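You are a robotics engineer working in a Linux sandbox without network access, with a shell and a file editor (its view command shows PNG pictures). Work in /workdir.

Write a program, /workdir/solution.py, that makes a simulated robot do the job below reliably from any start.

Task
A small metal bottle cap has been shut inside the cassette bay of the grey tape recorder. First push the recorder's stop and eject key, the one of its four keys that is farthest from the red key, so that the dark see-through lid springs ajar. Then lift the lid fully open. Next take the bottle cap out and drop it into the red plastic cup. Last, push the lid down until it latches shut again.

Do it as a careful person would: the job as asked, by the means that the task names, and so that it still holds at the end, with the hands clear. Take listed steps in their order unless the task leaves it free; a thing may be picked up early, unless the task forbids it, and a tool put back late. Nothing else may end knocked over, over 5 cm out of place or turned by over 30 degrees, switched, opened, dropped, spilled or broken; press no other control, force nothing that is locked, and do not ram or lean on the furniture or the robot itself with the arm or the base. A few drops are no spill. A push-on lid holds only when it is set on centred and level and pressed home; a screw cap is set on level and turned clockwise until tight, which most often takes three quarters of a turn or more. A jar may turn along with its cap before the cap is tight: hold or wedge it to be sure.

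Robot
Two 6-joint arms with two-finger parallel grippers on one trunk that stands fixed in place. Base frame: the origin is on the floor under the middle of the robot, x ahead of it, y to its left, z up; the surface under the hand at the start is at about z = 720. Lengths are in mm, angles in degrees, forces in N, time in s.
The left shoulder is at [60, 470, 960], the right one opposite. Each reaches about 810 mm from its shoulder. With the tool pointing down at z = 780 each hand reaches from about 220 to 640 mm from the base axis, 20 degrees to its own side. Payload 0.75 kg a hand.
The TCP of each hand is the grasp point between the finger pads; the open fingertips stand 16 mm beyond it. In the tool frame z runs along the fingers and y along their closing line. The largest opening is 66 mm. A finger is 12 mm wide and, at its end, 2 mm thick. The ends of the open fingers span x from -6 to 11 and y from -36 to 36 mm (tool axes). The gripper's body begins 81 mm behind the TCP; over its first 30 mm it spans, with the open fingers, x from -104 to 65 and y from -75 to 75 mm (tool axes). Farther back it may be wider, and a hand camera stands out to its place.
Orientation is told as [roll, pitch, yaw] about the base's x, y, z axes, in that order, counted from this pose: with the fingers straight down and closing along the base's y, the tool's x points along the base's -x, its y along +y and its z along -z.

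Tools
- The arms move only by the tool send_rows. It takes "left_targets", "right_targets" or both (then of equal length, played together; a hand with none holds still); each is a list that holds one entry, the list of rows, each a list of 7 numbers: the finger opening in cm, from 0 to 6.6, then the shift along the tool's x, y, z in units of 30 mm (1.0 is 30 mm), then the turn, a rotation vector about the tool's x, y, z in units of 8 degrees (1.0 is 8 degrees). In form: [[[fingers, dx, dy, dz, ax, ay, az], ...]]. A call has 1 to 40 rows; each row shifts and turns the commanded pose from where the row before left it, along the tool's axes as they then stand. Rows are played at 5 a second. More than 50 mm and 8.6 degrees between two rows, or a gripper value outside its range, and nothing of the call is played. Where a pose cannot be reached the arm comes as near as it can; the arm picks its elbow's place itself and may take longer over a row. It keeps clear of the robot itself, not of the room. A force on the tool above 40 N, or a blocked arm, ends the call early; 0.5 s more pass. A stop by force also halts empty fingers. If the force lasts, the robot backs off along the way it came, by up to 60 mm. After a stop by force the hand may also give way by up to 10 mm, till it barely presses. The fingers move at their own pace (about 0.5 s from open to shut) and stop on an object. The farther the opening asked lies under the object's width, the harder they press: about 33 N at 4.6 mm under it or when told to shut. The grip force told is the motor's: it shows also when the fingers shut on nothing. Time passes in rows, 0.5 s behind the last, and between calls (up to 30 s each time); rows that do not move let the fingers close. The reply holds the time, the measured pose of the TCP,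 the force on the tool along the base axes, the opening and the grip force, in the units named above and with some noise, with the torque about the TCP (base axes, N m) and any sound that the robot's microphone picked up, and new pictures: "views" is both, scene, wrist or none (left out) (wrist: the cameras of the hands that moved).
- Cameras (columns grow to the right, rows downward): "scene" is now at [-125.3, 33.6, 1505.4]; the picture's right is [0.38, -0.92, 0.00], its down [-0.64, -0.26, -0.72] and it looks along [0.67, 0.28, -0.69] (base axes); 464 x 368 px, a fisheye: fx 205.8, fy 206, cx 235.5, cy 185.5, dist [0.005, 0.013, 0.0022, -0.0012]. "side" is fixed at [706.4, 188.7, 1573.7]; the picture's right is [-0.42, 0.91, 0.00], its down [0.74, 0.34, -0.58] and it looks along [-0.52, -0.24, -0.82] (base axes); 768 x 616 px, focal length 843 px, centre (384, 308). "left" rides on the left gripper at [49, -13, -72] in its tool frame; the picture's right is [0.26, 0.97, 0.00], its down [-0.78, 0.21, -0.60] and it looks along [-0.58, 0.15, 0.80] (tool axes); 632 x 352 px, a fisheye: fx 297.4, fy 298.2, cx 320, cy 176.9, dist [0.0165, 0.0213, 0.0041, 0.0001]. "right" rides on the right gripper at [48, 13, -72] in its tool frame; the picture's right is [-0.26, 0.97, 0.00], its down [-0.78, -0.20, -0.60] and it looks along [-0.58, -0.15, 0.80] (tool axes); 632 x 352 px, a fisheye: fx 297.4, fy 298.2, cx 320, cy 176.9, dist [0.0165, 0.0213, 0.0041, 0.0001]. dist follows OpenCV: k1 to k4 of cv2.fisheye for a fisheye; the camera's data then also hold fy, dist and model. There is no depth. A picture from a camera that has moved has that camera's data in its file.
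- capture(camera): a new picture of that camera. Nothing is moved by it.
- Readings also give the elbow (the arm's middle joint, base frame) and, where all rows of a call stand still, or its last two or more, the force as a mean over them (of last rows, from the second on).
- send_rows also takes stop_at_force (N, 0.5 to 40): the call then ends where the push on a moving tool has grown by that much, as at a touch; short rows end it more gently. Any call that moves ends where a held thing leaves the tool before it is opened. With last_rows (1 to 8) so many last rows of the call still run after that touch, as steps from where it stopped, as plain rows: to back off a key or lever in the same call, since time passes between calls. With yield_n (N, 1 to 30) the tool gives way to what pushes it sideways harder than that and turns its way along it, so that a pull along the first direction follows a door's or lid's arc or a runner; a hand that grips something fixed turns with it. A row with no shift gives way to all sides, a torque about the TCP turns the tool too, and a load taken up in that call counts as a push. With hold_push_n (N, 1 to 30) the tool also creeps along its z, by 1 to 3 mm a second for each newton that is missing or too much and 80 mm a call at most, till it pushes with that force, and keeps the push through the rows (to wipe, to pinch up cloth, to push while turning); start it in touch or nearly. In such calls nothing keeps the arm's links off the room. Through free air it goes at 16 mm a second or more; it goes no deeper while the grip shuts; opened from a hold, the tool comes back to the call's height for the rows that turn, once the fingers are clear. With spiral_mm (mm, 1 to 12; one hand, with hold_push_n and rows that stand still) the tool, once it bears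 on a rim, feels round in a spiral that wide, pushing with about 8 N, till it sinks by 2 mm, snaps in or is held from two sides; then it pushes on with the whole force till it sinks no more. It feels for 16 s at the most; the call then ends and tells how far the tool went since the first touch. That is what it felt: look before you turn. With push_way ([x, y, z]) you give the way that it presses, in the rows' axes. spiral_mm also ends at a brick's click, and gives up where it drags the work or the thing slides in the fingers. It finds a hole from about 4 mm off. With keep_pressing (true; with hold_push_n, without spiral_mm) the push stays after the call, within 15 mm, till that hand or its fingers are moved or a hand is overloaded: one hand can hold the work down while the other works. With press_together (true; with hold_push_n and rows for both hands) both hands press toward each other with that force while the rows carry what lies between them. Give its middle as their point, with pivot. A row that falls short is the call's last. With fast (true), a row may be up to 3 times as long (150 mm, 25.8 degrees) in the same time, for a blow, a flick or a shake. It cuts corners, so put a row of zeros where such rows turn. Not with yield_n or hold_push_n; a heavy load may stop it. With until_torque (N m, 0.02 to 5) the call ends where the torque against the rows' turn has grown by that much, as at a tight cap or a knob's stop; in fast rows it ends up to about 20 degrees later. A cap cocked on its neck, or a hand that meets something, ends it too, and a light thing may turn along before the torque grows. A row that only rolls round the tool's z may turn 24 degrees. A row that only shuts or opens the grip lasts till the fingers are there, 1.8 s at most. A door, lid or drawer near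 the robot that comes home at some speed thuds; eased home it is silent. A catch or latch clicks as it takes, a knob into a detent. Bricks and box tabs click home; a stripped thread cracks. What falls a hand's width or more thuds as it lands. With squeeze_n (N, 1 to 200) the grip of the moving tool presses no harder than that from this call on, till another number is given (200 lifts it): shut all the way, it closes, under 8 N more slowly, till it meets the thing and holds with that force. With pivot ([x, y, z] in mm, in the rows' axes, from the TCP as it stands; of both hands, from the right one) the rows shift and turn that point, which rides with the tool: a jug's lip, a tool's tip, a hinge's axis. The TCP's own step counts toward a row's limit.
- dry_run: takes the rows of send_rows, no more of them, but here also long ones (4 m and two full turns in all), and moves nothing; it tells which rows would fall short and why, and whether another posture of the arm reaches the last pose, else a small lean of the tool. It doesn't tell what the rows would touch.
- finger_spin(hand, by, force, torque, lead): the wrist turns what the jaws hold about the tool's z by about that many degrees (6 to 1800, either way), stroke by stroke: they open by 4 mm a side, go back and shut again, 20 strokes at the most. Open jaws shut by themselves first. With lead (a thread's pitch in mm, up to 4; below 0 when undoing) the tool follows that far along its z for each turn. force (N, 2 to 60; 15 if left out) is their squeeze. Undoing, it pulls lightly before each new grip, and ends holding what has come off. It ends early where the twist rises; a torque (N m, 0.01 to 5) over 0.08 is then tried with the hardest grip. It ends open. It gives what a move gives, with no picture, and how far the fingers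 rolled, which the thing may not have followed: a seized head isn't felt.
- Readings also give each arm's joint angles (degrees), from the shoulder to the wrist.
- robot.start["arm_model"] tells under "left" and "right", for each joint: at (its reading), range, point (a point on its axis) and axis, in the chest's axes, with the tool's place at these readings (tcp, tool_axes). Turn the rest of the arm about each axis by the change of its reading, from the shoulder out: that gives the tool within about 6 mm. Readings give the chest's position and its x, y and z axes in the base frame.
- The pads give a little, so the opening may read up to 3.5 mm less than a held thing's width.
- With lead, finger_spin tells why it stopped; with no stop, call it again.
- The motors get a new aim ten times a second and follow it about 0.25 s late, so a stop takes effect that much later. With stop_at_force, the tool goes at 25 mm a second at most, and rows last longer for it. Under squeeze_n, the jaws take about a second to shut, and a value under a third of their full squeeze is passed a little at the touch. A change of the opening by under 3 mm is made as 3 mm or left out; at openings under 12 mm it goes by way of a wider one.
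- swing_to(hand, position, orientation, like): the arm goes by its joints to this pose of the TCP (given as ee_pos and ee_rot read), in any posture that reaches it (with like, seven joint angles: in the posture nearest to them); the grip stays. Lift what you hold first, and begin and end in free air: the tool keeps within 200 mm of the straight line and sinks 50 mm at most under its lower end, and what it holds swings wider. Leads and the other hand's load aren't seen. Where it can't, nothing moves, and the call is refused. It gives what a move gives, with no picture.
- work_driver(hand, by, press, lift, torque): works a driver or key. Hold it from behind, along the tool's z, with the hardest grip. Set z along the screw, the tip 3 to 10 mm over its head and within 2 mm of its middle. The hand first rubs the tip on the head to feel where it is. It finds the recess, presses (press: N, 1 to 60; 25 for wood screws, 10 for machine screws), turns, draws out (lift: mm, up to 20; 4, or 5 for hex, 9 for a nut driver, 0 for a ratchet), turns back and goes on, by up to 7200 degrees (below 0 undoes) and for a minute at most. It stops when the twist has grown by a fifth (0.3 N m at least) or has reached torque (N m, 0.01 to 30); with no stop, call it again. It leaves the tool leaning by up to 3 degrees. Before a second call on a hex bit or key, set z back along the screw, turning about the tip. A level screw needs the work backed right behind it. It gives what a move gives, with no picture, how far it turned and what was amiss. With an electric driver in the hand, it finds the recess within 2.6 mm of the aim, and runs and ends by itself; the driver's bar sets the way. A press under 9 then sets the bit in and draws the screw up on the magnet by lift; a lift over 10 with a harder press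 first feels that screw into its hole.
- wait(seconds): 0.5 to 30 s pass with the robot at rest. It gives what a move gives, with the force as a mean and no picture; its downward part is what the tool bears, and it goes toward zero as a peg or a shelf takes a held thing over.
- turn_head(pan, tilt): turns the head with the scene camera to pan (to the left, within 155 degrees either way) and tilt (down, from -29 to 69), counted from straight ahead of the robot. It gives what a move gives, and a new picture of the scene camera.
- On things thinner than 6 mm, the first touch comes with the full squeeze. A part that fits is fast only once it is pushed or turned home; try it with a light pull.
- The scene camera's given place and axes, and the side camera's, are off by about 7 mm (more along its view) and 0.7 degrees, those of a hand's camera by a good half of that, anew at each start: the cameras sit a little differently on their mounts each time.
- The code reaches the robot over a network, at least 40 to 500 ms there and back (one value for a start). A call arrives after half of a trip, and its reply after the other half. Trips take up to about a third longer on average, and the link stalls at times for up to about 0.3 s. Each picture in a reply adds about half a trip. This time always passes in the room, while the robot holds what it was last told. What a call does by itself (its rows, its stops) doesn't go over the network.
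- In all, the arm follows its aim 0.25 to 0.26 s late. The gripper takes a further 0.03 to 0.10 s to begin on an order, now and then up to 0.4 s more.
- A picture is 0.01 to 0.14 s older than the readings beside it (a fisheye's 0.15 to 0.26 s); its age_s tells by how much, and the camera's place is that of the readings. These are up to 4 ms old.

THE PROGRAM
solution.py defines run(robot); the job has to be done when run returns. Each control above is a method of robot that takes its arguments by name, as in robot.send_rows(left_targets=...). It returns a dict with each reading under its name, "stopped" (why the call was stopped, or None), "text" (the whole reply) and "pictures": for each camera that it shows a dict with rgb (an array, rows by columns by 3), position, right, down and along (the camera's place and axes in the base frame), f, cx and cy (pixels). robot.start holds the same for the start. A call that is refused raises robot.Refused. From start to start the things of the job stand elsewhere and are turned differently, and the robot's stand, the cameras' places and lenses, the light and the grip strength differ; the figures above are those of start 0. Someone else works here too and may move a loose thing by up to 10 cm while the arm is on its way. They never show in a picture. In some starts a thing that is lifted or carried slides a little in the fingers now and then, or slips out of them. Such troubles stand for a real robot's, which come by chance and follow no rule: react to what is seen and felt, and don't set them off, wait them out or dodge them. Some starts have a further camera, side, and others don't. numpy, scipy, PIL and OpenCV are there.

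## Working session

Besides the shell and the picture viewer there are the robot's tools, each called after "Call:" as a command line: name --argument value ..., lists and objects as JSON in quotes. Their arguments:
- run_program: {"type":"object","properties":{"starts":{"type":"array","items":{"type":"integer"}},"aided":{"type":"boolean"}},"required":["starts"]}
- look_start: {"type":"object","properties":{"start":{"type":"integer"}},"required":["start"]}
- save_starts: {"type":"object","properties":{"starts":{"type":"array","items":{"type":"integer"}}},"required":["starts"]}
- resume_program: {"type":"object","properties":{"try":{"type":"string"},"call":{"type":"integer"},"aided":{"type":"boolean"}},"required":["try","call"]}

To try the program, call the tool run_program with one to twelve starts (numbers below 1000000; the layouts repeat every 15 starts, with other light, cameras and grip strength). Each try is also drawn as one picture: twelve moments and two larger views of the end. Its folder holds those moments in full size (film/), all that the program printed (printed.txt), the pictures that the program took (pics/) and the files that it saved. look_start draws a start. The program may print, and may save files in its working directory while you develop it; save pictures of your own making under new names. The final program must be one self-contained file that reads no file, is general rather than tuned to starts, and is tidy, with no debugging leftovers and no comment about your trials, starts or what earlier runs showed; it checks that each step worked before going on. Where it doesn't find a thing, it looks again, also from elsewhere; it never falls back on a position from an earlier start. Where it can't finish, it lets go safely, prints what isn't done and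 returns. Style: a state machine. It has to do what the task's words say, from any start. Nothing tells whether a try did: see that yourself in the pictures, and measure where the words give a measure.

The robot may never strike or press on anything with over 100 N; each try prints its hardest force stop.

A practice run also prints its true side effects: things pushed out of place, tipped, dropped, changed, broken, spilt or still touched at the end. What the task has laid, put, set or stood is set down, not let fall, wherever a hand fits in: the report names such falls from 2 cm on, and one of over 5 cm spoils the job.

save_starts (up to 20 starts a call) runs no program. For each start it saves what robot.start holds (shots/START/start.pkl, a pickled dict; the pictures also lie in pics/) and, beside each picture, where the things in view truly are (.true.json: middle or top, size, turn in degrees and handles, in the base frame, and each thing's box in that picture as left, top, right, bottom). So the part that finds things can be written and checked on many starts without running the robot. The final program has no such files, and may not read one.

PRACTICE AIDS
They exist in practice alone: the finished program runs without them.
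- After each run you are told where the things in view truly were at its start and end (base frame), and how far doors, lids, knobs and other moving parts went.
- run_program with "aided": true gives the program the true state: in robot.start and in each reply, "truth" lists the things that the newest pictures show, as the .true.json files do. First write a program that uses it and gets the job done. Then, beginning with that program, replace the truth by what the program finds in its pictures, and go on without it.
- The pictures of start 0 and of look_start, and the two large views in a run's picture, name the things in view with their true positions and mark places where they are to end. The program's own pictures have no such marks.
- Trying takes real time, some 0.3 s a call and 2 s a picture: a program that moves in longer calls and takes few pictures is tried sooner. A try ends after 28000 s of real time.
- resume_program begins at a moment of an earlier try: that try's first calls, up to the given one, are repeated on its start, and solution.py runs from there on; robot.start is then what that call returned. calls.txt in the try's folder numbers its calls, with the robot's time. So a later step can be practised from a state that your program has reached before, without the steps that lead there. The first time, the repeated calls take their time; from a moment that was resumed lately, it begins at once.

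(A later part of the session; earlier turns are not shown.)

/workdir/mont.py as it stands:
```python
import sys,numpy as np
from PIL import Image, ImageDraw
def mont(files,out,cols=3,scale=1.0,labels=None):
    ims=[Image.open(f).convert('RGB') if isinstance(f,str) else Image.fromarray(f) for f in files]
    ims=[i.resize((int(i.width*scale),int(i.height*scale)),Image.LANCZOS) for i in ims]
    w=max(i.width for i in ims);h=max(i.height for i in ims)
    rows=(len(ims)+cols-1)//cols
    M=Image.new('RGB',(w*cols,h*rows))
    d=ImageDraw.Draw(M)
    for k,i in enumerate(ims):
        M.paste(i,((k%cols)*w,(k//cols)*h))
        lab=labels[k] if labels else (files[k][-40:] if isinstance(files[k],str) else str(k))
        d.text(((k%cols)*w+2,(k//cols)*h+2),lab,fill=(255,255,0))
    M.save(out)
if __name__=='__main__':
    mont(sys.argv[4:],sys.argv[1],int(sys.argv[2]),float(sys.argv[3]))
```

View /workdir/v/a.png

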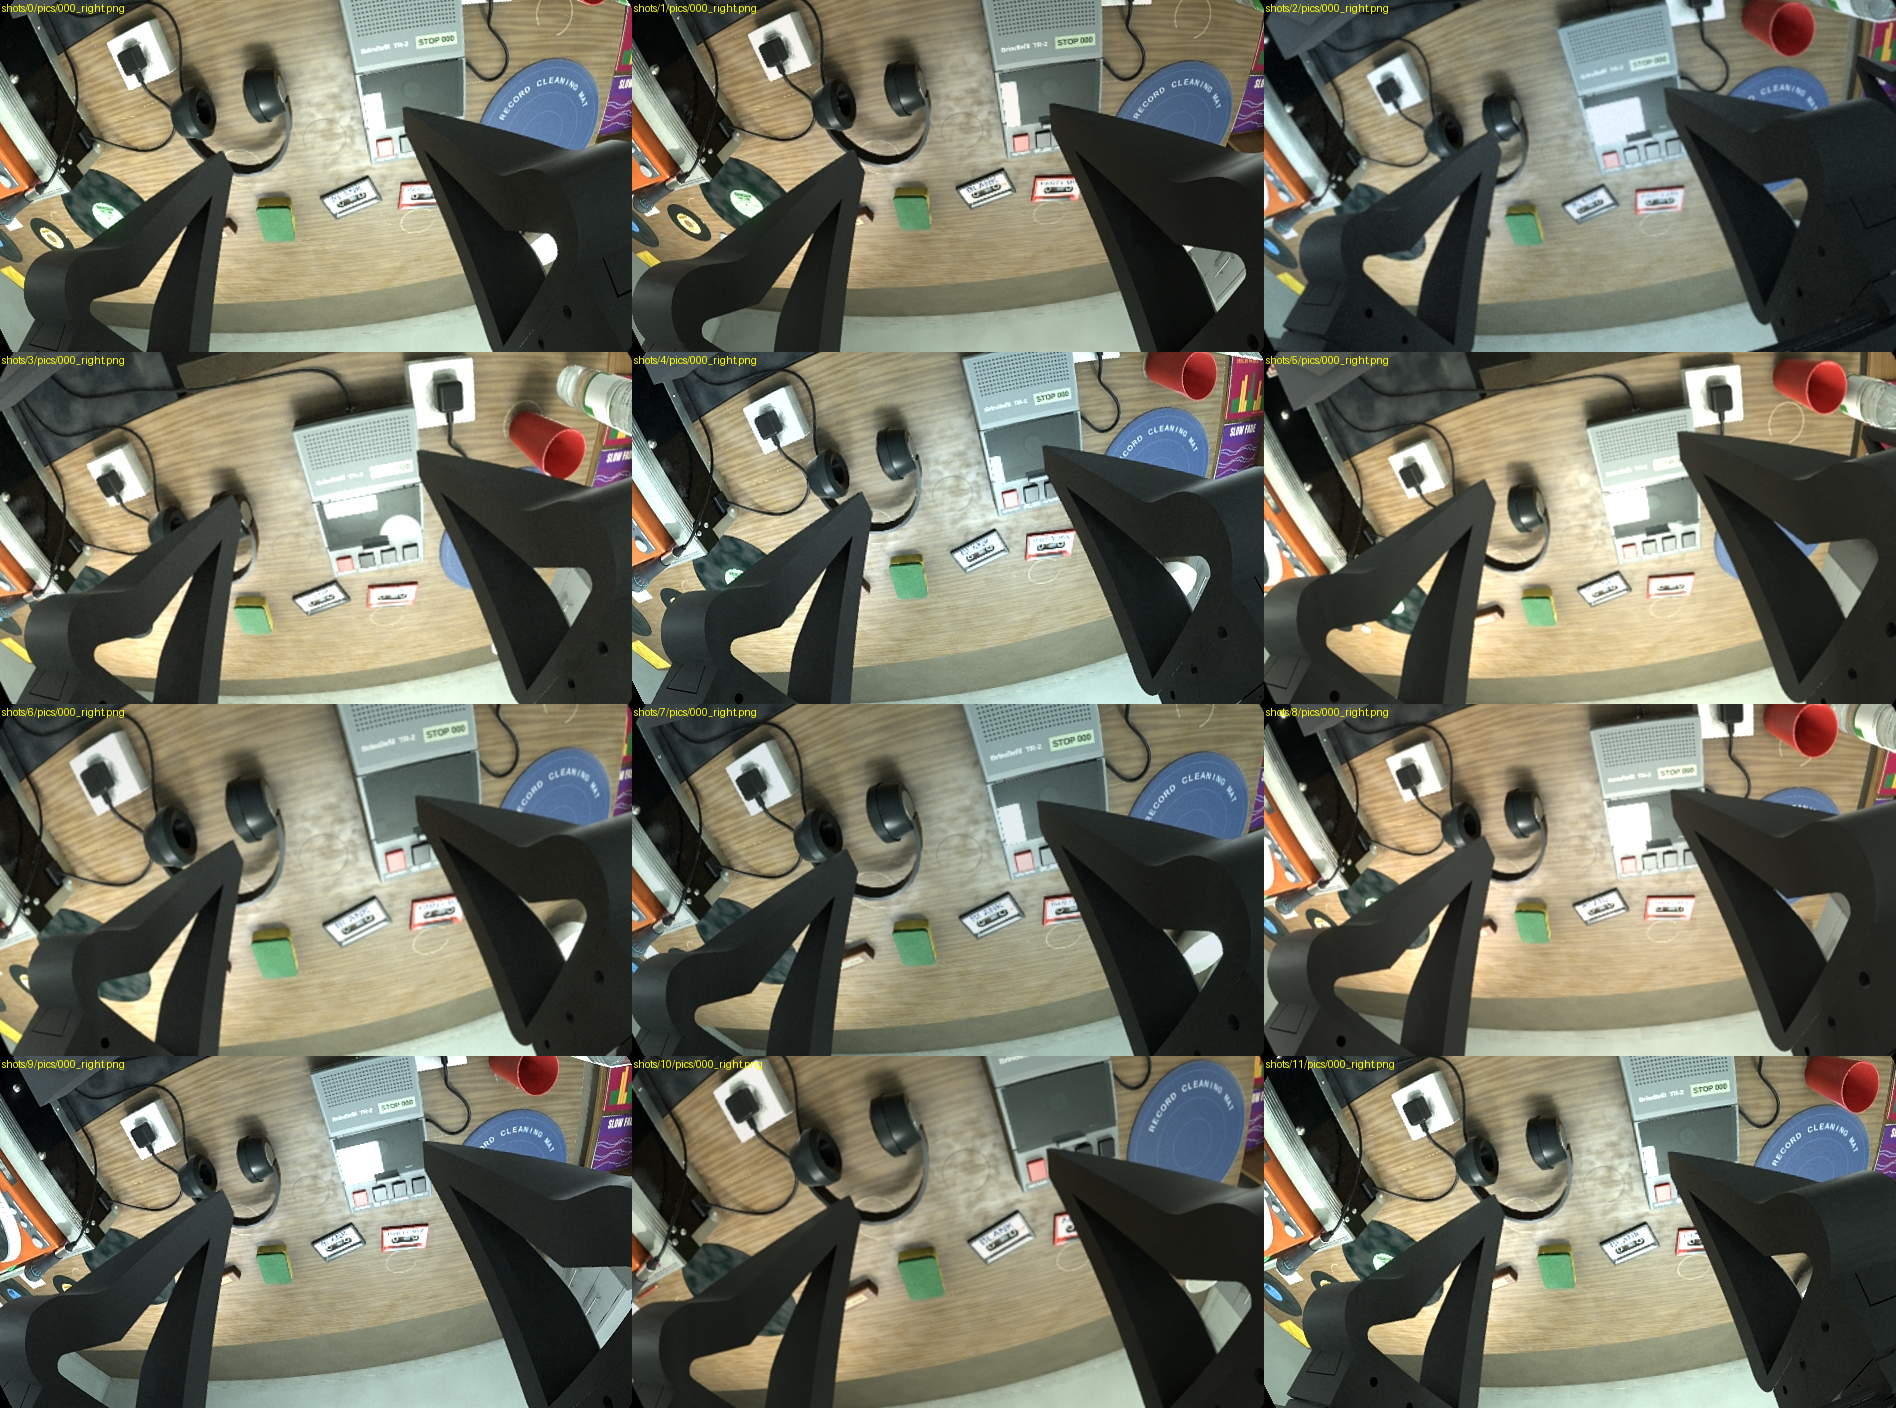

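View /workdir/v/b.png

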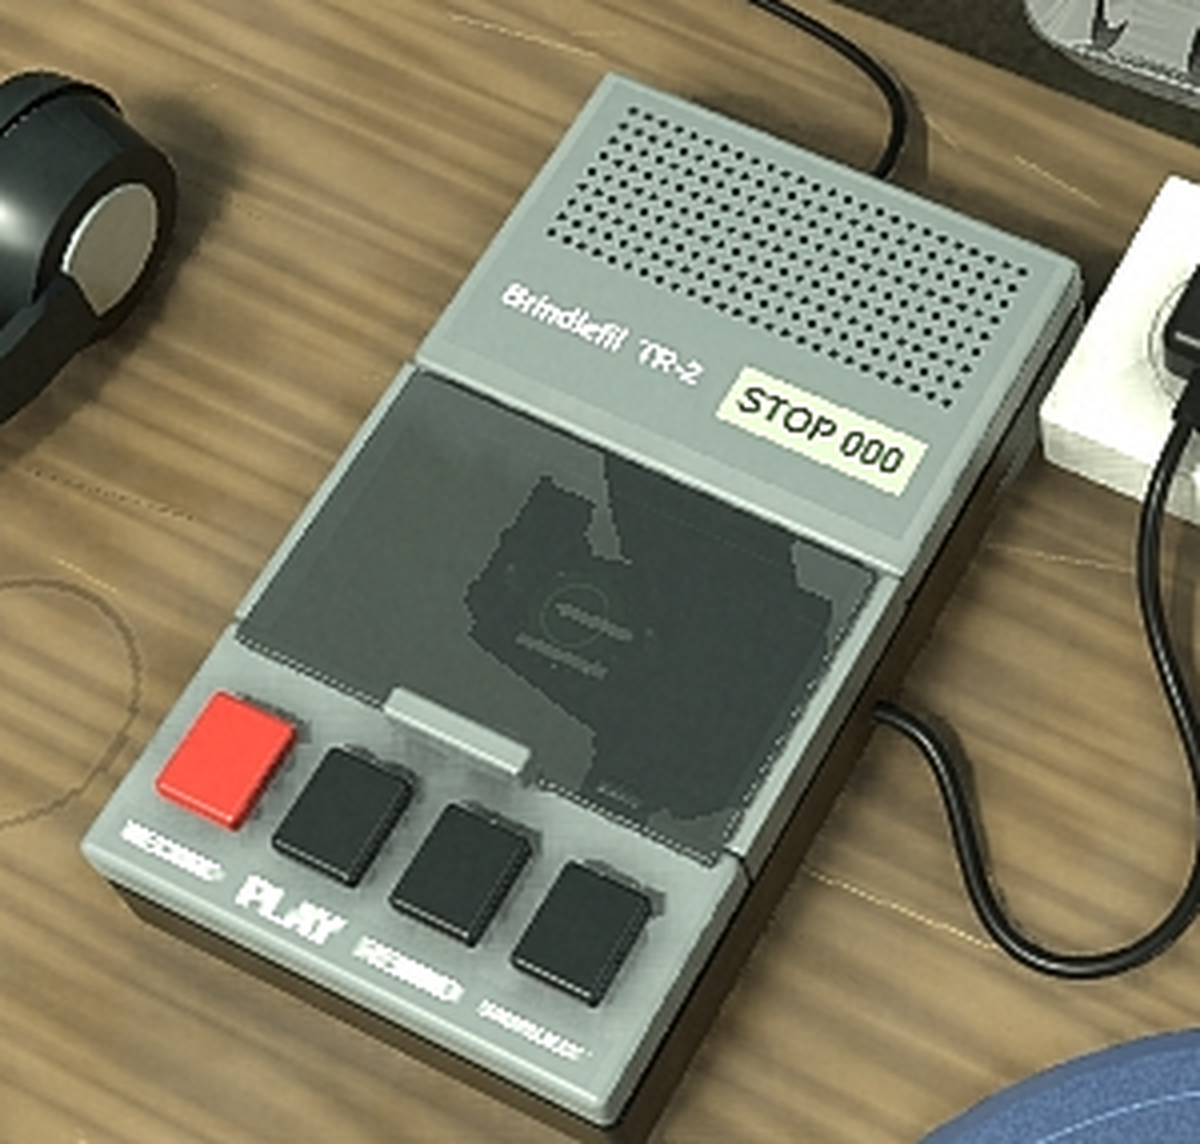

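```bash
cd /workdir; cat > xlib.py <<'E'
import numpy as np, pickle, os
from scipy.spatial.transform import Rotation as Rot
R0=np.diag([-1.,1.,-1.])
def rot_of(rpy): return Rot.from_euler('xyz',rpy,degrees=True).as_matrix()@R0
def rpy_of(R): return Rot.from_matrix(R@R0).as_euler('xyz',degrees=True)
def lean(tilt,az,yaw=0):
    ax=np.array([np.sin(np.radians(az)),-np.cos(np.radians(az)),0])
    return Rot.from_rotvec(ax*np.radians(tilt)).as_matrix()@rot_of([0,0,yaw])
LOG=[]
def log(tag,r,**k):
    LOG.append(dict(tag=tag,r=r,**k)); 
def dump(): pickle.dump(LOG,open('log.pkl','wb'))
class Arm:
    def __init__(s,robot,side):
        s.robot=robot;s.side=side;s.r=robot.start
        s.p=s.pos();s.R=s.rot();s.w=s.r[side+'_gripper_width']
    def pos(s): return np.array(s.r[s.side+'_ee_pos'],float)
    def rot(s): return rot_of(s.r[s.side+'_ee_rot'])
    def rows(s,way,step=30,turn=7):
        rows=[];p,R=s.p.copy(),s.R.copy()
        for (p1,R1) in way:
            p1=np.array(p1,float)
            rv=Rot.from_matrix(R.T@R1).as_rotvec(degrees=True)
            n=max(1,int(np.ceil(max(np.linalg.norm(p1-p)/step,np.linalg.norm(rv)/turn))))
            d=(p1-p)/n
            for i in range(n):
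                rows.append([s.w/10,*(R.T@d/30),*(rv/n/8)])
                R=R@Rot.from_rotvec(rv/n,degrees=True).as_matrix()
            p=p1
        return [[float(v) for v in r] for r in rows],p,R
    def go(s,way,tag='',w=None,step=30,turn=7,hold=0,**kw):
        if w is not None: s.w=w
        rows,p,R=s.rows(way,step,turn)
        rows+=[[s.w/10,0,0,0,0,0,0]]*hold
        s.r=s.robot.send_rows(**{s.side+'_targets':[rows]},**kw)
        s.p,s.R=p,R
        s.show(tag)
        return s.r
    def show(s,tag):
        r=s.r
        e=Rot.from_matrix(s.rot()@s.R.T).as_rotvec(degrees=True)
        print(tag,'t',r['t'],'cmd',s.p.round(1),'off',(s.pos()-s.p).round(1),'rot',e.round(1),'F',r[s.side+'_contact_force'],'w',r[s.side+'_gripper_width'],r[s.side+'_finger_force'],'J',r[s.side+'_joint angles'],'stop',r['stopped'],{k:v for k,v in r.items() if 'sound' in k})
        log(tag,r,cmd=(s.p.copy(),s.R.copy()))
    def look(s,tag,cam=None):
        r=s.robot.capture(camera=cam or s.side); log(tag,r); return r
def truth(r,name):
    t=r['truth']
    if isinstance(t,dict): t=t.get('things',t)
    for x in t:
        if x['name']==name: return x
E
cat > e1.py <<'E'
def run(robot):
    print(robot.start.keys()); print(str(robot.start['truth'])[:600])
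    log('start',robot.start)
    c=np.array(truth(robot.start,'tape recorder')['centre']); c[2]=772
    L=Arm(robot,'left');A=Arm(robot,'right')
    L.go([([330,330,1100],rot_of([0,0,0]))],'left away')
    print(L.r['text'])
    A.go([(c+[60,0,200],lean(15,35))],'above')
    r=A.look('above'); print(r['text']); print(r.keys())
    for i in range(3): A.go([],'still',hold=2)
    A.go([],'shut',w=0,hold=4); A.look('shut')
    A.go([],'half',w=33,hold=4); A.look('half')
    A.go([(c+[60,0,120],lean(15,35))],'lower',w=66); A.look('lower')
    A.go([(c+[70,0,70],lean(20,35))],'lower2'); A.look('lower2')
    A.go([(c+[92,51,70],lean(25,35))],'overkey',w=0); A.look('overkey')
    A.go([(c+[92,51,45],lean(25,35))],'overkey2',w=0,step=10); A.look('overkey2');A.look('overkey2s','side')
    for d in ([3,0,0],[3,0,0],[-3,0,0],[-3,0,0],[0,3,0],[0,3,0],[0,-3,0],[0,-3,0],[0,0,3],[0,0,3],[0,0,3],[0,0,-3],[0,0,-3],[0,0,-3]):
        A.go([(A.p+d,A.R)],'nudge %s'%d)
    A.look('end')
    dump()
E
cat xlib.py e1.py > solution.py
```

```text
(no output)
```

Call:
run_program --starts '[0]' --aided true

```text
start 0: the program ran to its end; ended at 38 s after 34 calls; force stops 0; side effects: none; picture: runs/002_start0/film.png
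truly, at the start (base frame, mm): tape stop and eject button middle [532.0, -79.0, 777.0], slid to -0.0 (shut 0.0, open 4.0); cassette lid middle [466.0, -130.0, 775.0], turned to -0.0 degrees (shut 0.0, open 100.0); plastic cup middle [311.0, 112.0, 770.0], turned 136.0 degrees; lid middle [320.0, 220.0, 930.0], turned 90.0 degrees; recorder plug middle [310.0, -10.0, 754.0], turned 90.0 degrees; water bottle middle [320.0, 220.0, 826.0], turned 90.0 degrees; recorder cord middle [426.0, 2.0, 733.0]; tape record button middle [532.0, -181.0, 777.0], slid to -0.0 (shut 0.0, open 4.0); tape recorder middle [440.0, -130.0, 746.0], turned 90.0 degrees; headphones middle [466.0, -385.0, 758.0], turned -90.0 degrees; tape play button middle [532.0, -147.0, 777.0], slid to -0.0 (shut 0.0, open 4.0); tape rewind button middle [532.0, -113.0, 777.0], slid to -0.0 (shut 0.0, open 4.0); flight case plug middle [310.0, -500.0, 754.0], turned 90.0 degrees; record cleaning mat middle [600.0, 135.0, 721.0], turned 90.0 degrees
truly, at the end (base frame, mm): tape stop and eject button middle [532.0, -79.0, 777.0], slid to -0.0 (shut 0.0, open 4.0); cassette lid middle [466.0, -130.0, 775.0], turned to -0.0 degrees (shut 0.0, open 100.0); plastic cup middle [311.0, 112.0, 770.0], turned 136.0 degrees; tape rewind button middle [532.0, -113.0, 777.0], slid to -0.0 (shut 0.0, open 4.0); tape play button middle [532.0, -147.0, 777.0], slid to -0.0 (shut 0.0, open 4.0); tape record button middle [532.0, -181.0, 777.0], slid to -0.0 (shut 0.0, open 4.0); tape recorder middle [440.0, -130.0, 746.0], turned 90.0 degrees; recorder cord middle [426.0, 2.0, 733.0]; cassette middle [690.0, -110.0, 725.0], turned 81.0 degrees; lid middle [320.0, 220.0, 930.0], turned 90.0 degrees; cassette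 middle [665.0, -250.0, 725.0], turned 107.0 degrees; recorder plug middle [310.0, -10.0, 754.0], turned 90.0 degrees; record cleaning mat middle [600.0, 135.0, 721.0], turned 90.0 degrees; water bottle middle [320.0, 220.0, 826.0], turned 90.0 degrees; headphones middle [466.0, -385.0, 758.0], turned -90.0 degrees; sponge middle [680.0, -400.0, 736.0]
truly, parts that move: tape stop and eject button slides from 0 (shut) to 4 (open) mm: -0 at the start, -0 to -0 on the way, -0 at the end; cassette lid turns from 0 (shut) to 100 (open) degrees: -0 at the start, -0 to -0 on the way, -0 at the end; tape record button slides from 0 (shut) to 4 (open) mm: -0 at the start, -0 to -0 on the way, -0 at the end; tape play button slides from 0 (shut) to 4 (open) mm: -0 at the start, -0 to -0 on the way, -0 at the end; tape rewind button slides from 0 (shut) to 4 (open) mm: -0 at the start, -0 to -0 on the way, -0 at the end
.4, 45.8, 0.0, 68.4, -3.4, 40.5, 42.2] stop None {}
nudge [3, 0, 0] t 23.9 cmd [535. -79. 817.] off [-0.6  1.6  1.9] rot [ 0.1 -0.3  0.1] F [-16.9, -12.7, 2.1] w 0.0 25.9 J [40.3, 46.3, 0.0, 68.3, -3.4, 40.4, 42.2] stop None {}
nudge [3, 0, 0] t 24.9 cmd [538. -79. 817.] off [-1.7  0.7  2. ] rot [ 0.1 -0.3  0.1] F [-16.0, -13.1, 2.2] w 0.0 25.9 J [40.1, 46.5, 0.0, 67.9, -3.3, 40.6, 42.0] stop None {}
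nudge [-3, 0, 0] t 25.9 cmd [535. -79. 817.] off [1.4 0.8 1.9] rot [ 0.1 -0.3  0.1] F [-1.4, -1.7, 2.4] w 0.0 25.5 J [40.1, 46.5, 0.0, 67.8, -3.3, 40.6, 42.0] stop None {}
nudge [-3, 0, 0] t 26.9 cmd [532. -79. 817.] off [ 1.3 -1.  -2.4] rot [-0.2  0.2  0.1] F [7.9, 5.7, 1.9] w 0.0 25.8 J [40.2, 46.5, 0.0, 68.6, -3.4, 40.4, 42.1] stop None {}
nudge [0, 3, 0] t 27.9 cmd [532. -76. 817.] off [-0.2 -1.8 -2.5] rot [-0.3  0.2  0.2] F [-12.3, -10.8, 1.3] w 0.0 26.0 J [40.5, 46.5, 0.0, 68.6, -3.6, 40.4, 42.5] stop None {}
nudge [0, 3, 0] t 28.9 cmd [532. -73. 817.] off [ 0.5 -1.8  1.1] rot [ 0.  -0.1  0.2] F [-14.4, -13.3, 1.0] w 0.0 25.8 J [40.7, 46.5, 0.0, 68.0, -3.7, 40.6, 42.7] stop None {}
nudge [0, -3, 0] t 29.9 cmd [532. -76. 817.] off [0.6 1.3 1.1] rot [ 0.  -0.1  0.2] F [4.4, 3.6, 2.6] w 0.0 25.3 J [40.7, 46.5, 0.0, 67.9, -3.7, 40.6, 42.7] stop None {}
nudge [0, -3, 0] t 31.0 cmd [532. -79. 817.] off [-0.2  0.4 -3.4] rot [-0.3  0.2  0.2] F [6.9, 7.4, 2.0] w 0.0 26.0 J [40.4, 46.6, 0.0, 68.7, -3.6, 40.3, 42.5] stop None {}
nudge [0, 0, 3] t 32.0 cmd [532. -79. 820.] off [-0.4  0.1 -6.7] rot [-0.3  0.2  0.2] F [8.5, 7.3, -1.2] w 0.0 25.7 J [40.4, 46.6, 0.0, 68.8, -3.6, 40.3, 42.5] stop None {}
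nudge [0, 0, 3] t 33.0 cmd [532. -79. 823.] off [ -0.9  -0.5 -10.1] rot [-0.5  0.4  0.1] F [9.3, 7.4, -3.7] w 0.0 26.3 J [40.4, 46.5, 0.0, 68.8, -3.6, 40.5, 42.5] stop None {}
nudge [0, 0, 3] t 34.0 cmd [532. -79. 826.] off [ -2.2  -1.9 -14. ] rot [-0.9  0.8  0.1] F [-5.0, -3.2, -5.2] w 0.0 25.8 J [40.4, 46.5, 0.0, 68.8, -3.6, 41.1, 42.4] stop None {}
nudge [0, 0, -3] t 35.0 cmd [532. -79. 823.] off [ -2.2  -1.7 -10.7] rot [-0.9  0.8  0.2] F [-1.3, -1.0, -0.8] w 0.0 25.8 J [40.4, 46.5, 0.0, 68.8, -3.5, 41.1, 42.4] stop None {}
nudge [0, 0, -3] t 36.0 cmd [532. -79. 820.] off [-1.6 -1.  -6.9] rot [-0.7  0.6  0.1] F [-2.1, -1.1, 0.0] w 0.0 25.5 J [40.4, 46.5, 0.0, 68.7, -3.5, 40.8, 42.4] stop None {}
nudge [0, 0, -3] t 37.1 cmd [532. -79. 817.] off [-0.6 -0.1 -3.4] rot [-0.4  0.3  0.1] F [-3.0, -2.1, 3.0] w 0.0 26.2 J [40.4, 46.5, 0.0, 68.7, -3.5, 40.4, 42.4] stop None {}
```

```bash
cd /workdir; ls runs/002_start0 runs/002_start0/pics; head -c 9000 runs/002_start0/printed.txt
```

```text
runs/002_start0:
calls.txt
film
film.png
log.pkl
pics
printed.txt
solution.py

runs/002_start0/pics:
000_left.json
000_left.png
000_right.json
000_right.png
000_scene.json
000_scene.png
000_side.json
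000_side.png
003_right.json
003_right.png
010_right.json
010_right.png
012_right.json
012_right.png
014_right.json
014_right.png
017_right.json
017_right.png
019_right.json
019_right.png
022_right.json
022_right.png
023_side.json
023_side.png
041_right.json
041_right.png
dict_keys(['stopped', 'text', 't', 'left_ee_pos', 'left_ee_rot', 'left_contact_force', 'left_moment', 'left_gripper_width', 'left_finger_force', 'left_joint angles', 'left_elbow', 'right_ee_pos', 'right_ee_rot', 'right_contact_force', 'right_moment', 'right_gripper_width', 'right_finger_force', 'right_joint angles', 'right_elbow', 'chest position', 'chest axes', 'head pan, tilt', 'truth', 'pictures', 'arm_model'])
[{'name': 'tape stop and eject button', 'centre': [532.0, -79.0, 777.0], 'handles': [[532.0, -79.0, 781.0]], 'moves': 'slides', 'axis': [0.0, 0.0, -1.0], 'now': -0.0, 'shut_open': [0.0, 4.0]}, {'name': 'cassette lid', 'centre': [466.0, -130.0, 775.0], 'handles': [[504.0, -130.0, 783.0]], 'moves': 'turns', 'axis': [0.0, -1.0, 0.0], 'pivot': [420.0, -130.0, 774.0], 'now': -0.0, 'shut_open': [0.0, 100.0]}, {'name': 'plastic cup', 'centre': [311.0, 112.0, 770.0], 'size': [74.0, 72.0, 100.0], 'yaw': 136.0, 'tilt': 0, 'foot_top_z': [720.0, 820.0]}, {'name': 'lid', 'centre': [320.0, 220.0, 930.0], 's
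left away t 2.7 cmd [ 330.  330. 1100.] off [ 3.7 -2.6 -3. ] rot [-0.6  0.2  0. ] F [11.0, -7.4, 4.3] w 66.0 0.1 J [27.1, -9.3, 0.0, 93.4, 0.6, 95.9, 27.1] stop None {}
t: 2.7
left_ee_pos: [333.7, 327.4, 1097.0]
left_ee_rot: [-0.6, 0.2, 0.0]
left_contact_force: [11.0, -7.4, 4.3]
left_moment: [-0.21, -0.3, 0.04]
left_gripper_width: 66.0
left_finger_force: 0.1
left_joint angles: [27.1, -9.3, 0.0, 93.4, 0.6, 95.9, 27.1]
left_elbow: [69.1, 464.8, 1266.0]
right_ee_pos: [345.8, -234.3, 1066.0]
right_ee_rot: [-0.2, 0.6, 0.1]
right_contact_force: [1.0, 1.3, 1.7]
right_moment: [-0.18, 0.09, -0.04]
right_gripper_width: 66.0
right_finger_force: 0.1
right_joint angles: [39.4, 2.5, 0.0, 85.8, 0.2, 92.3, 39.2]
right_elbow: [116.1, -424.0, 1257.1]
left joints allow a turn about the tool's z of: [200.0, -140.0]
chest position: [0.0, -0.2, 960.0]
chest axes: [[1.0, 0.0, 0.0], [0.0, 1.0, 0.0], [0.0, 0.0, 1.0]]
head pan, tilt: [22.3, 43.6]
above t 5.0 cmd [ 500. -130.  972.] off [-5.8  0.   1.6] rot [-0.   0.5 -0.2] F [-14.9, -11.7, -2.8] w 66.0 0.1 J [38.3, 30.2, 0.0, 64.1, -0.6, 71.2, 38.5] stop None {}
taken
dict_keys(['stopped', 'text', 'taken', 'truth', 'pictures'])
still t 6.6 cmd [ 500. -130.  972.] off [-4.3  0.9  1. ] rot [ 0.1  0.4 -0.1] F [-13.1, -9.9, -1.8] w 66.0 0.0 J [38.3, 30.5, 0.0, 63.8, -0.6, 71.1, 38.5] stop None {}
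still t 7.8 cmd [ 500. -130.  972.] off [-4.1  0.9  1.1] rot [ 0.1  0.3 -0.1] F [-11.9, -10.9, -1.5] w 66.0 0.0 J [38.2, 30.5, 0.0, 63.7, -0.6, 71.1, 38.5] stop None {}
still t 9.1 cmd [ 500. -130.  972.] off [-3.8  1.   1.2] rot [ 0.1  0.3 -0.1] F [-12.4, -8.6, -1.7] w 66.0 0.0 J [38.2, 30.5, 0.0, 63.7, -0.6, 71.1, 38.5] stop None {}
shut t 11.1 cmd [ 500. -130.  972.] off [-2.1  1.   1. ] rot [-0.1 -0.1 -0.2] F [-15.4, -12.7, -4.5] w 0.0 22.6 J [38.2, 30.7, 0.0, 63.4, -1.0, 71.0, 38.5] stop None {}
half t 14.2 cmd [ 500. -130.  972.] off [-2.1  0.9  0.7] rot [-0.1  0.  -0.2] F [7.9, 5.4, 3.2] w 33.0 0.1 J [38.2, 30.7, 0.0, 63.4, -1.0, 71.0, 38.5] stop None {}
lower t 16.1 cmd [ 500. -130.  892.] off [1.6 2.4 6.9] rot [ 0.3 -0.2 -0.1] F [2.3, 2.0, 5.2] w 66.0 0.1 J [38.0, 34.2, 0.0, 71.9, -0.8, 58.7, 38.5] stop None {}
lower2 t 17.8 cmd [ 510. -130.  842.] off [2.2 3.8 6.8] rot [ 0.2 -0.2 -0. ] F [2.1, 2.7, 4.4] w 66.0 0.0 J [37.5, 36.8, 0.0, 78.5, -1.2, 44.4, 38.2] stop None {}
overkey t 20.0 cmd [532. -79. 842.] off [-1.4 -1.7  1.7] rot [-0.2  0.2  0.1] F [-13.7, -12.3, 1.9] w 0.0 26.6 J [40.3, 43.4, 0.0, 68.5, -3.2, 43.6, 42.0] stop None {}
overkey2 t 21.9 cmd [532. -79. 817.] off [2.4 1.7 6. ] rot [ 0.2 -0.4  0.2] F [3.4, 2.5, 6.0] w 0.0 25.8 J [40.4, 45.8, 0.0, 68.4, -3.4, 40.5, 42.2] stop None {}
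nudge [3, 0, 0] t 23.9 cmd [535. -79. 817.] off [-0.6  1.6  1.9] rot [ 0.1 -0.3  0.1] F [-16.9, -12.7, 2.1] w 0.0 25.9 J [40.3, 46.3, 0.0, 68.3, -3.4, 40.4, 42.2] stop None {}
nudge [3, 0, 0] t 24.9 cmd [538. -79. 817.] off [-1.7  0.7  2. ] rot [ 0.1 -0.3  0.1] F [-16.0, -13.1, 2.2] w 0.0 25.9 J [40.1, 46.5, 0.0, 67.9, -3.3, 40.6, 42.0] stop None {}
nudge [-3, 0, 0] t 25.9 cmd [535. -79. 817.] off [1.4 0.8 1.9] rot [ 0.1 -0.3  0.1] F [-1.4, -1.7, 2.4] w 0.0 25.5 J [40.1, 46.5, 0.0, 67.8, -3.3, 40.6, 42.0] stop None {}
nudge [-3, 0, 0] t 26.9 cmd [532. -79. 817.] off [ 1.3 -1.  -2.4] rot [-0.2  0.2  0.1] F [7.9, 5.7, 1.9] w 0.0 25.8 J [40.2, 46.5, 0.0, 68.6, -3.4, 40.4, 42.1] stop None {}
nudge [0, 3, 0] t 27.9 cmd [532. -76. 817.] off [-0.2 -1.8 -2.5] rot [-0.3  0.2  0.2] F [-12.3, -10.8, 1.3] w 0.0 26.0 J [40.5, 46.5, 0.0, 68.6, -3.6, 40.4, 42.5] stop None {}
nudge [0, 3, 0] t 28.9 cmd [532. -73. 817.] off [ 0.5 -1.8  1.1] rot [ 0.  -0.1  0.2] F [-14.4, -13.3, 1.0] w 0.0 25.8 J [40.7, 46.5, 0.0, 68.0, -3.7, 40.6, 42.7] stop None {}
nudge [0, -3, 0] t 29.9 cmd [532. -76. 817.] off [0.6 1.3 1.1] rot [ 0.  -0.1  0.2] F [4.4, 3.6, 2.6] w 0.0 25.3 J [40.7, 46.5, 0.0, 67.9, -3.7, 40.6, 42.7] stop None {}
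nudge [0, -3, 0] t 31.0 cmd [532. -79. 817.] off [-0.2  0.4 -3.4] rot [-0.3  0.2  0.2] F [6.9, 7.4, 2.0] w 0.0 26.0 J [40.4, 46.6, 0.0, 68.7, -3.6, 40.3, 42.5] stop None {}
nudge [0, 0, 3] t 32.0 cmd [532. -79. 820.] off [-0.4  0.1 -6.7] rot [-0.3  0.2  0.2] F [8.5, 7.3, -1.2] w 0.0 25.7 J [40.4, 46.6, 0.0, 68.8, -3.6, 40.3, 42.5] stop None {}
nudge [0, 0, 3] t 33.0 cmd [532. -79. 823.] off [ -0.9  -0.5 -10.1] rot [-0.5  0.4  0.1] F [9.3, 7.4, -3.7] w 0.0 26.3 J [40.4, 46.5, 0.0, 68.8, -3.6, 40.5, 42.5] stop None {}
nudge [0, 0, 3] t 34.0 cmd [532. -79. 826.] off [ -2.2  -1.9 -14. ] rot [-0.9  0.8  0.1] F [-5.0, -3.2, -5.2] w 0.0 25.8 J [40.4, 46.5, 0.0, 68.8, -3.6, 41.1, 42.4] stop None {}
nudge [0, 0, -3] t 35.0 cmd [532. -79. 823.] off [ -2.2  -1.7 -10.7] rot [-0.9  0.8  0.2] F [-1.3, -1.0, -0.8] w 0.0 25.8 J [40.4, 46.5, 0.0, 68.8, -3.5, 41.1, 42.4] stop None {}
nudge [0, 0, -3] t 36.0 cmd [532. -79. 820.] off [-1.6 -1.  -6.9] rot [-0.7  0.6  0.1] F [-2.1, -1.1, 0.0] w 0.0 25.5 J [40.4, 46.5, 0.0, 68.7, -3.5, 40.8, 42.4] stop None {}
nudge [0, 0, -3] t 37.1 cmd [532. -79. 817.] off [-0.6 -0.1 -3.4] rot [-0.4  0.3  0.1] F [-3.0, -2.1, 3.0] w 0.0 26.2 J [40.4, 46.5, 0.0, 68.7, -3.5, 40.4, 42.4] stop None {}
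```

View /workdir/runs/002_start0/film.png

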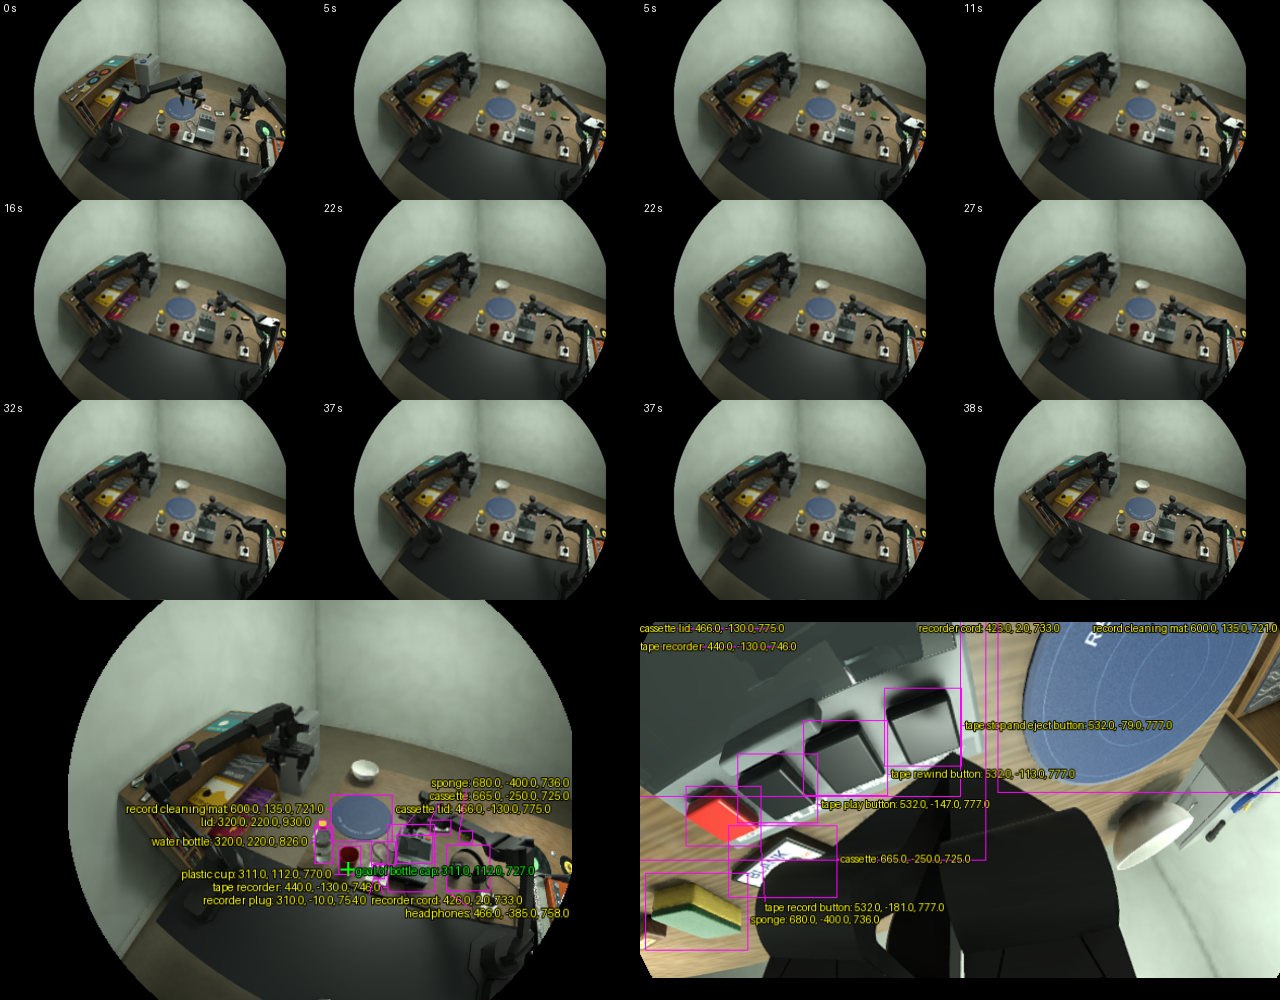

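```bash
cd /workdir; python3 mont.py v/a.png 2 1.4 runs/002_start0/pics/0{03,10,12,14,17,19,22}_right.png; cat runs/002_start0/calls.txt | head -12 | cut -c1-200
```

```text
1 2.7 s send_rows
2 5.0 s send_rows
3 5.2 s capture
4 6.6 s send_rows
5 7.8 s send_rows
6 9.1 s send_rows
7 11.1 s send_rows
8 11.4 s capture
9 14.2 s send_rows
10 14.5 s capture
11 16.1 s send_rows
12 16.4 s capture
```

View /workdir/v/a.png

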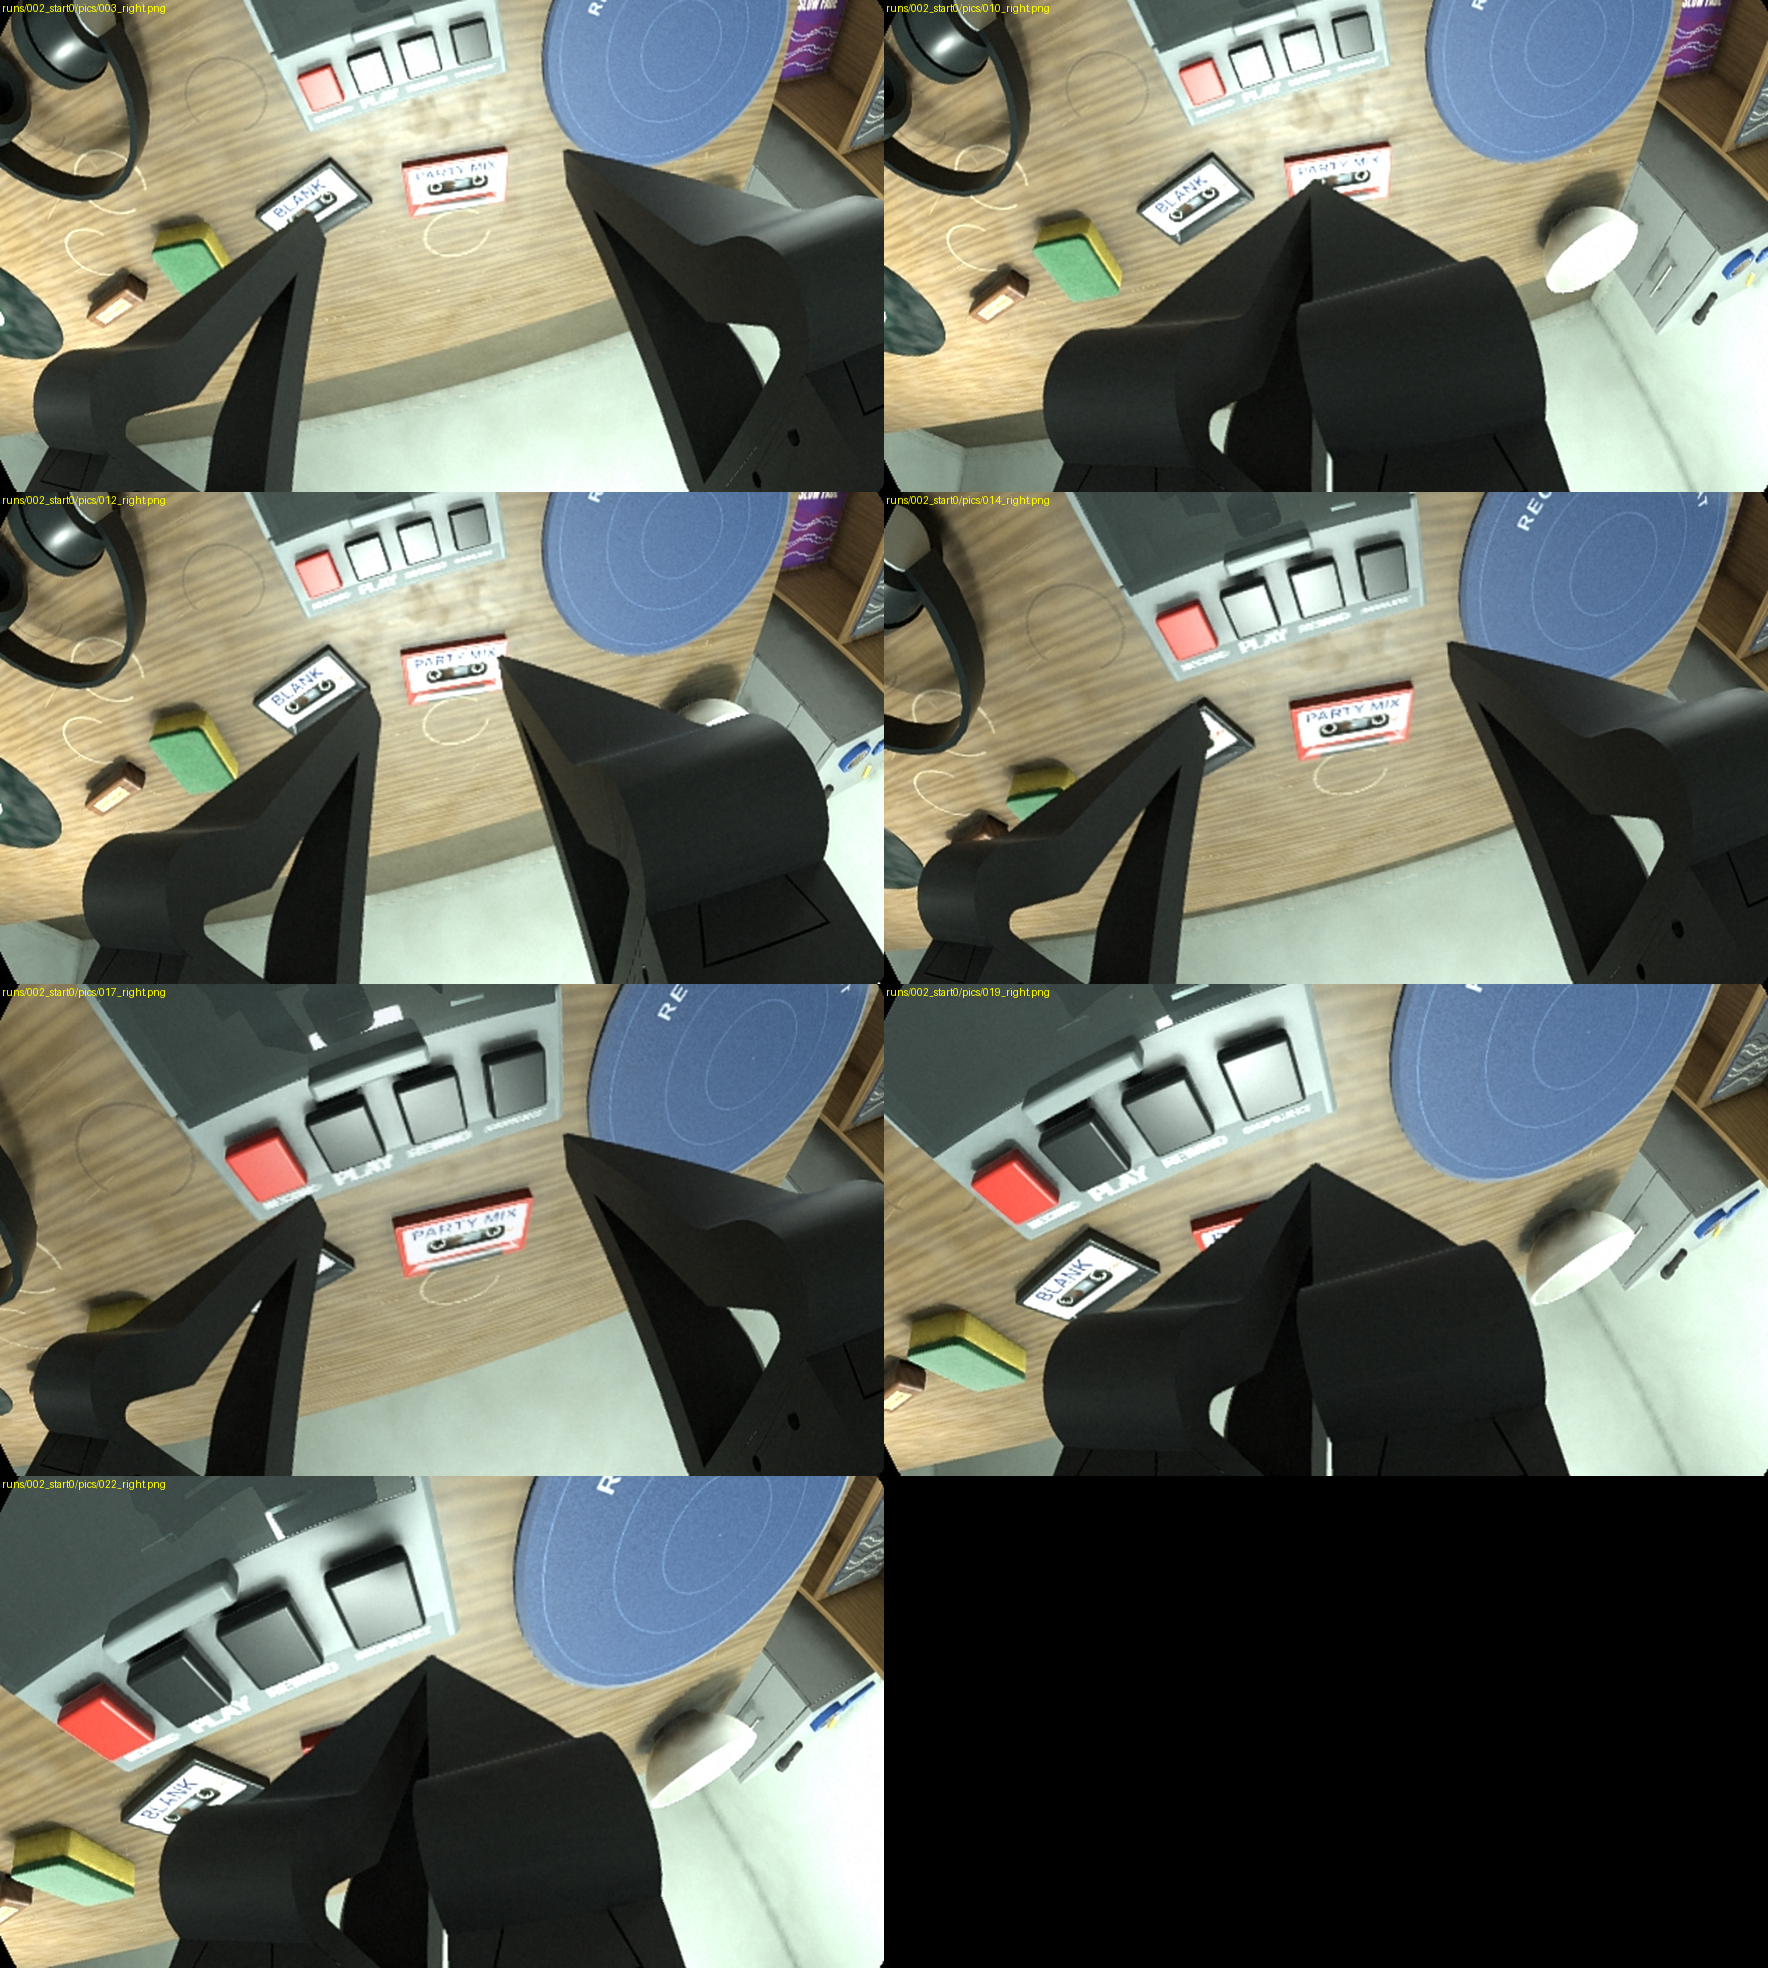

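View /workdir/runs/002_start0/pics/023_side.png

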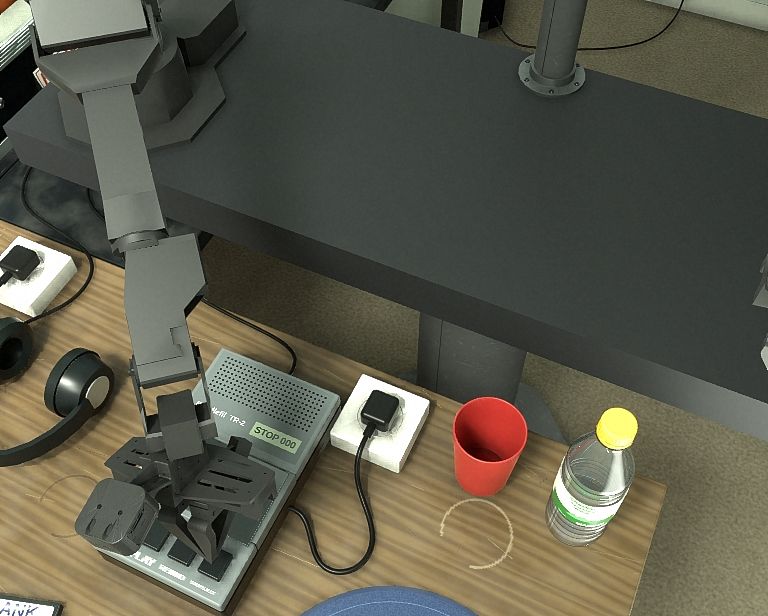

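```bash
cd /workdir; cat > cam.py <<'E'
import numpy as np, cv2, pickle, json, glob
from scipy.spatial.transform import Rotation as Rot
class Cam:
    def __init__(s,p):
        s.rgb=np.asarray(p['rgb']); s.pos=np.array(p['position'],float)
        R=np.array([p['right'],p['down'],p['along']],float).T
        u,_,v=np.linalg.svd(R); s.R=u@v
        s.f=np.array([p['f'],p.get('fy',p['f'])]); s.c=np.array([p['cx'],p['cy']])
        s.fish=p.get('model')=='fisheye'; s.k=np.array(p.get('dist',[0,0,0,0]),float)
    def pix(s,q):
        if not s.fish: return q[...,:2]/q[...,2:]*s.f+s.c
        r=np.maximum(np.hypot(q[...,0],q[...,1]),1e-9); th=np.arctan2(r,q[...,2]); t2=th*th
        d=th*(1+t2*(s.k[0]+t2*(s.k[1]+t2*(s.k[2]+t2*s.k[3]))))
        return q[...,:2]*(d/r)[...,None]*s.f+s.c
    def proj(s,P): return s.pix((np.asarray(P,float)-s.pos)@s.R)
    def dirs(s,uv):
        m=(np.asarray(uv,float)-s.c)/s.f
        if not s.fish:
            v=np.concatenate([m,np.ones_like(m[...,:1])],-1); return v/np.linalg.norm(v,axis=-1,keepdims=True)
        d=np.maximum(np.linalg.norm(m,axis=-1),1e-9); th=d.copy()
        for _ in range(12):
            t2=th*th; th=d/(1+t2*(s.k[0]+t2*(s.k[1]+t2*(s.k[2]+t2*s.k[3]))))
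        return np.concatenate([m*(np.sin(th)/d)[...,None],np.cos(th)[...,None]],-1)
    def hit(s,uv,z):
        d=s.dirs(uv)@s.R.T
        return s.pos+d*((z-s.pos[2])/d[...,2])[...,None]
    def rect(s,x0,x1,y0,y1,z,res):
        X,Y=np.meshgrid(np.arange(x0,x1,res),np.arange(y0,y1,res),indexing='ij')
        uv=s.proj(np.stack([X,Y,np.full_like(X,z,dtype=float)],-1)).astype(np.float32)
        return cv2.remap(s.rgb,uv[...,0],uv[...,1],cv2.INTER_CUBIC)
def start(s): return pickle.load(open(f'/workdir/shots/{s}/start.pkl','rb'))
def things(s):
    th={}
    for f in glob.glob(f'/workdir/shots/{s}/pics/*.true.json'):
        for t in json.load(open(f))['things']: th[t['name']]=t
    return th
E
python3 - <<'E'
from cam import *
from mont import mont
ims=[]
for s in range(12):
    d=start(s); c=things(s)['tape recorder']['centre']
    C=Cam(d['pictures']['side'])
    ims.append(C.rect(c[0]-150,c[0]+150,c[1]-100,c[1]+100,772,0.65))
mont(ims,'v/a.png',6)
E
```

```text
(no output)
```

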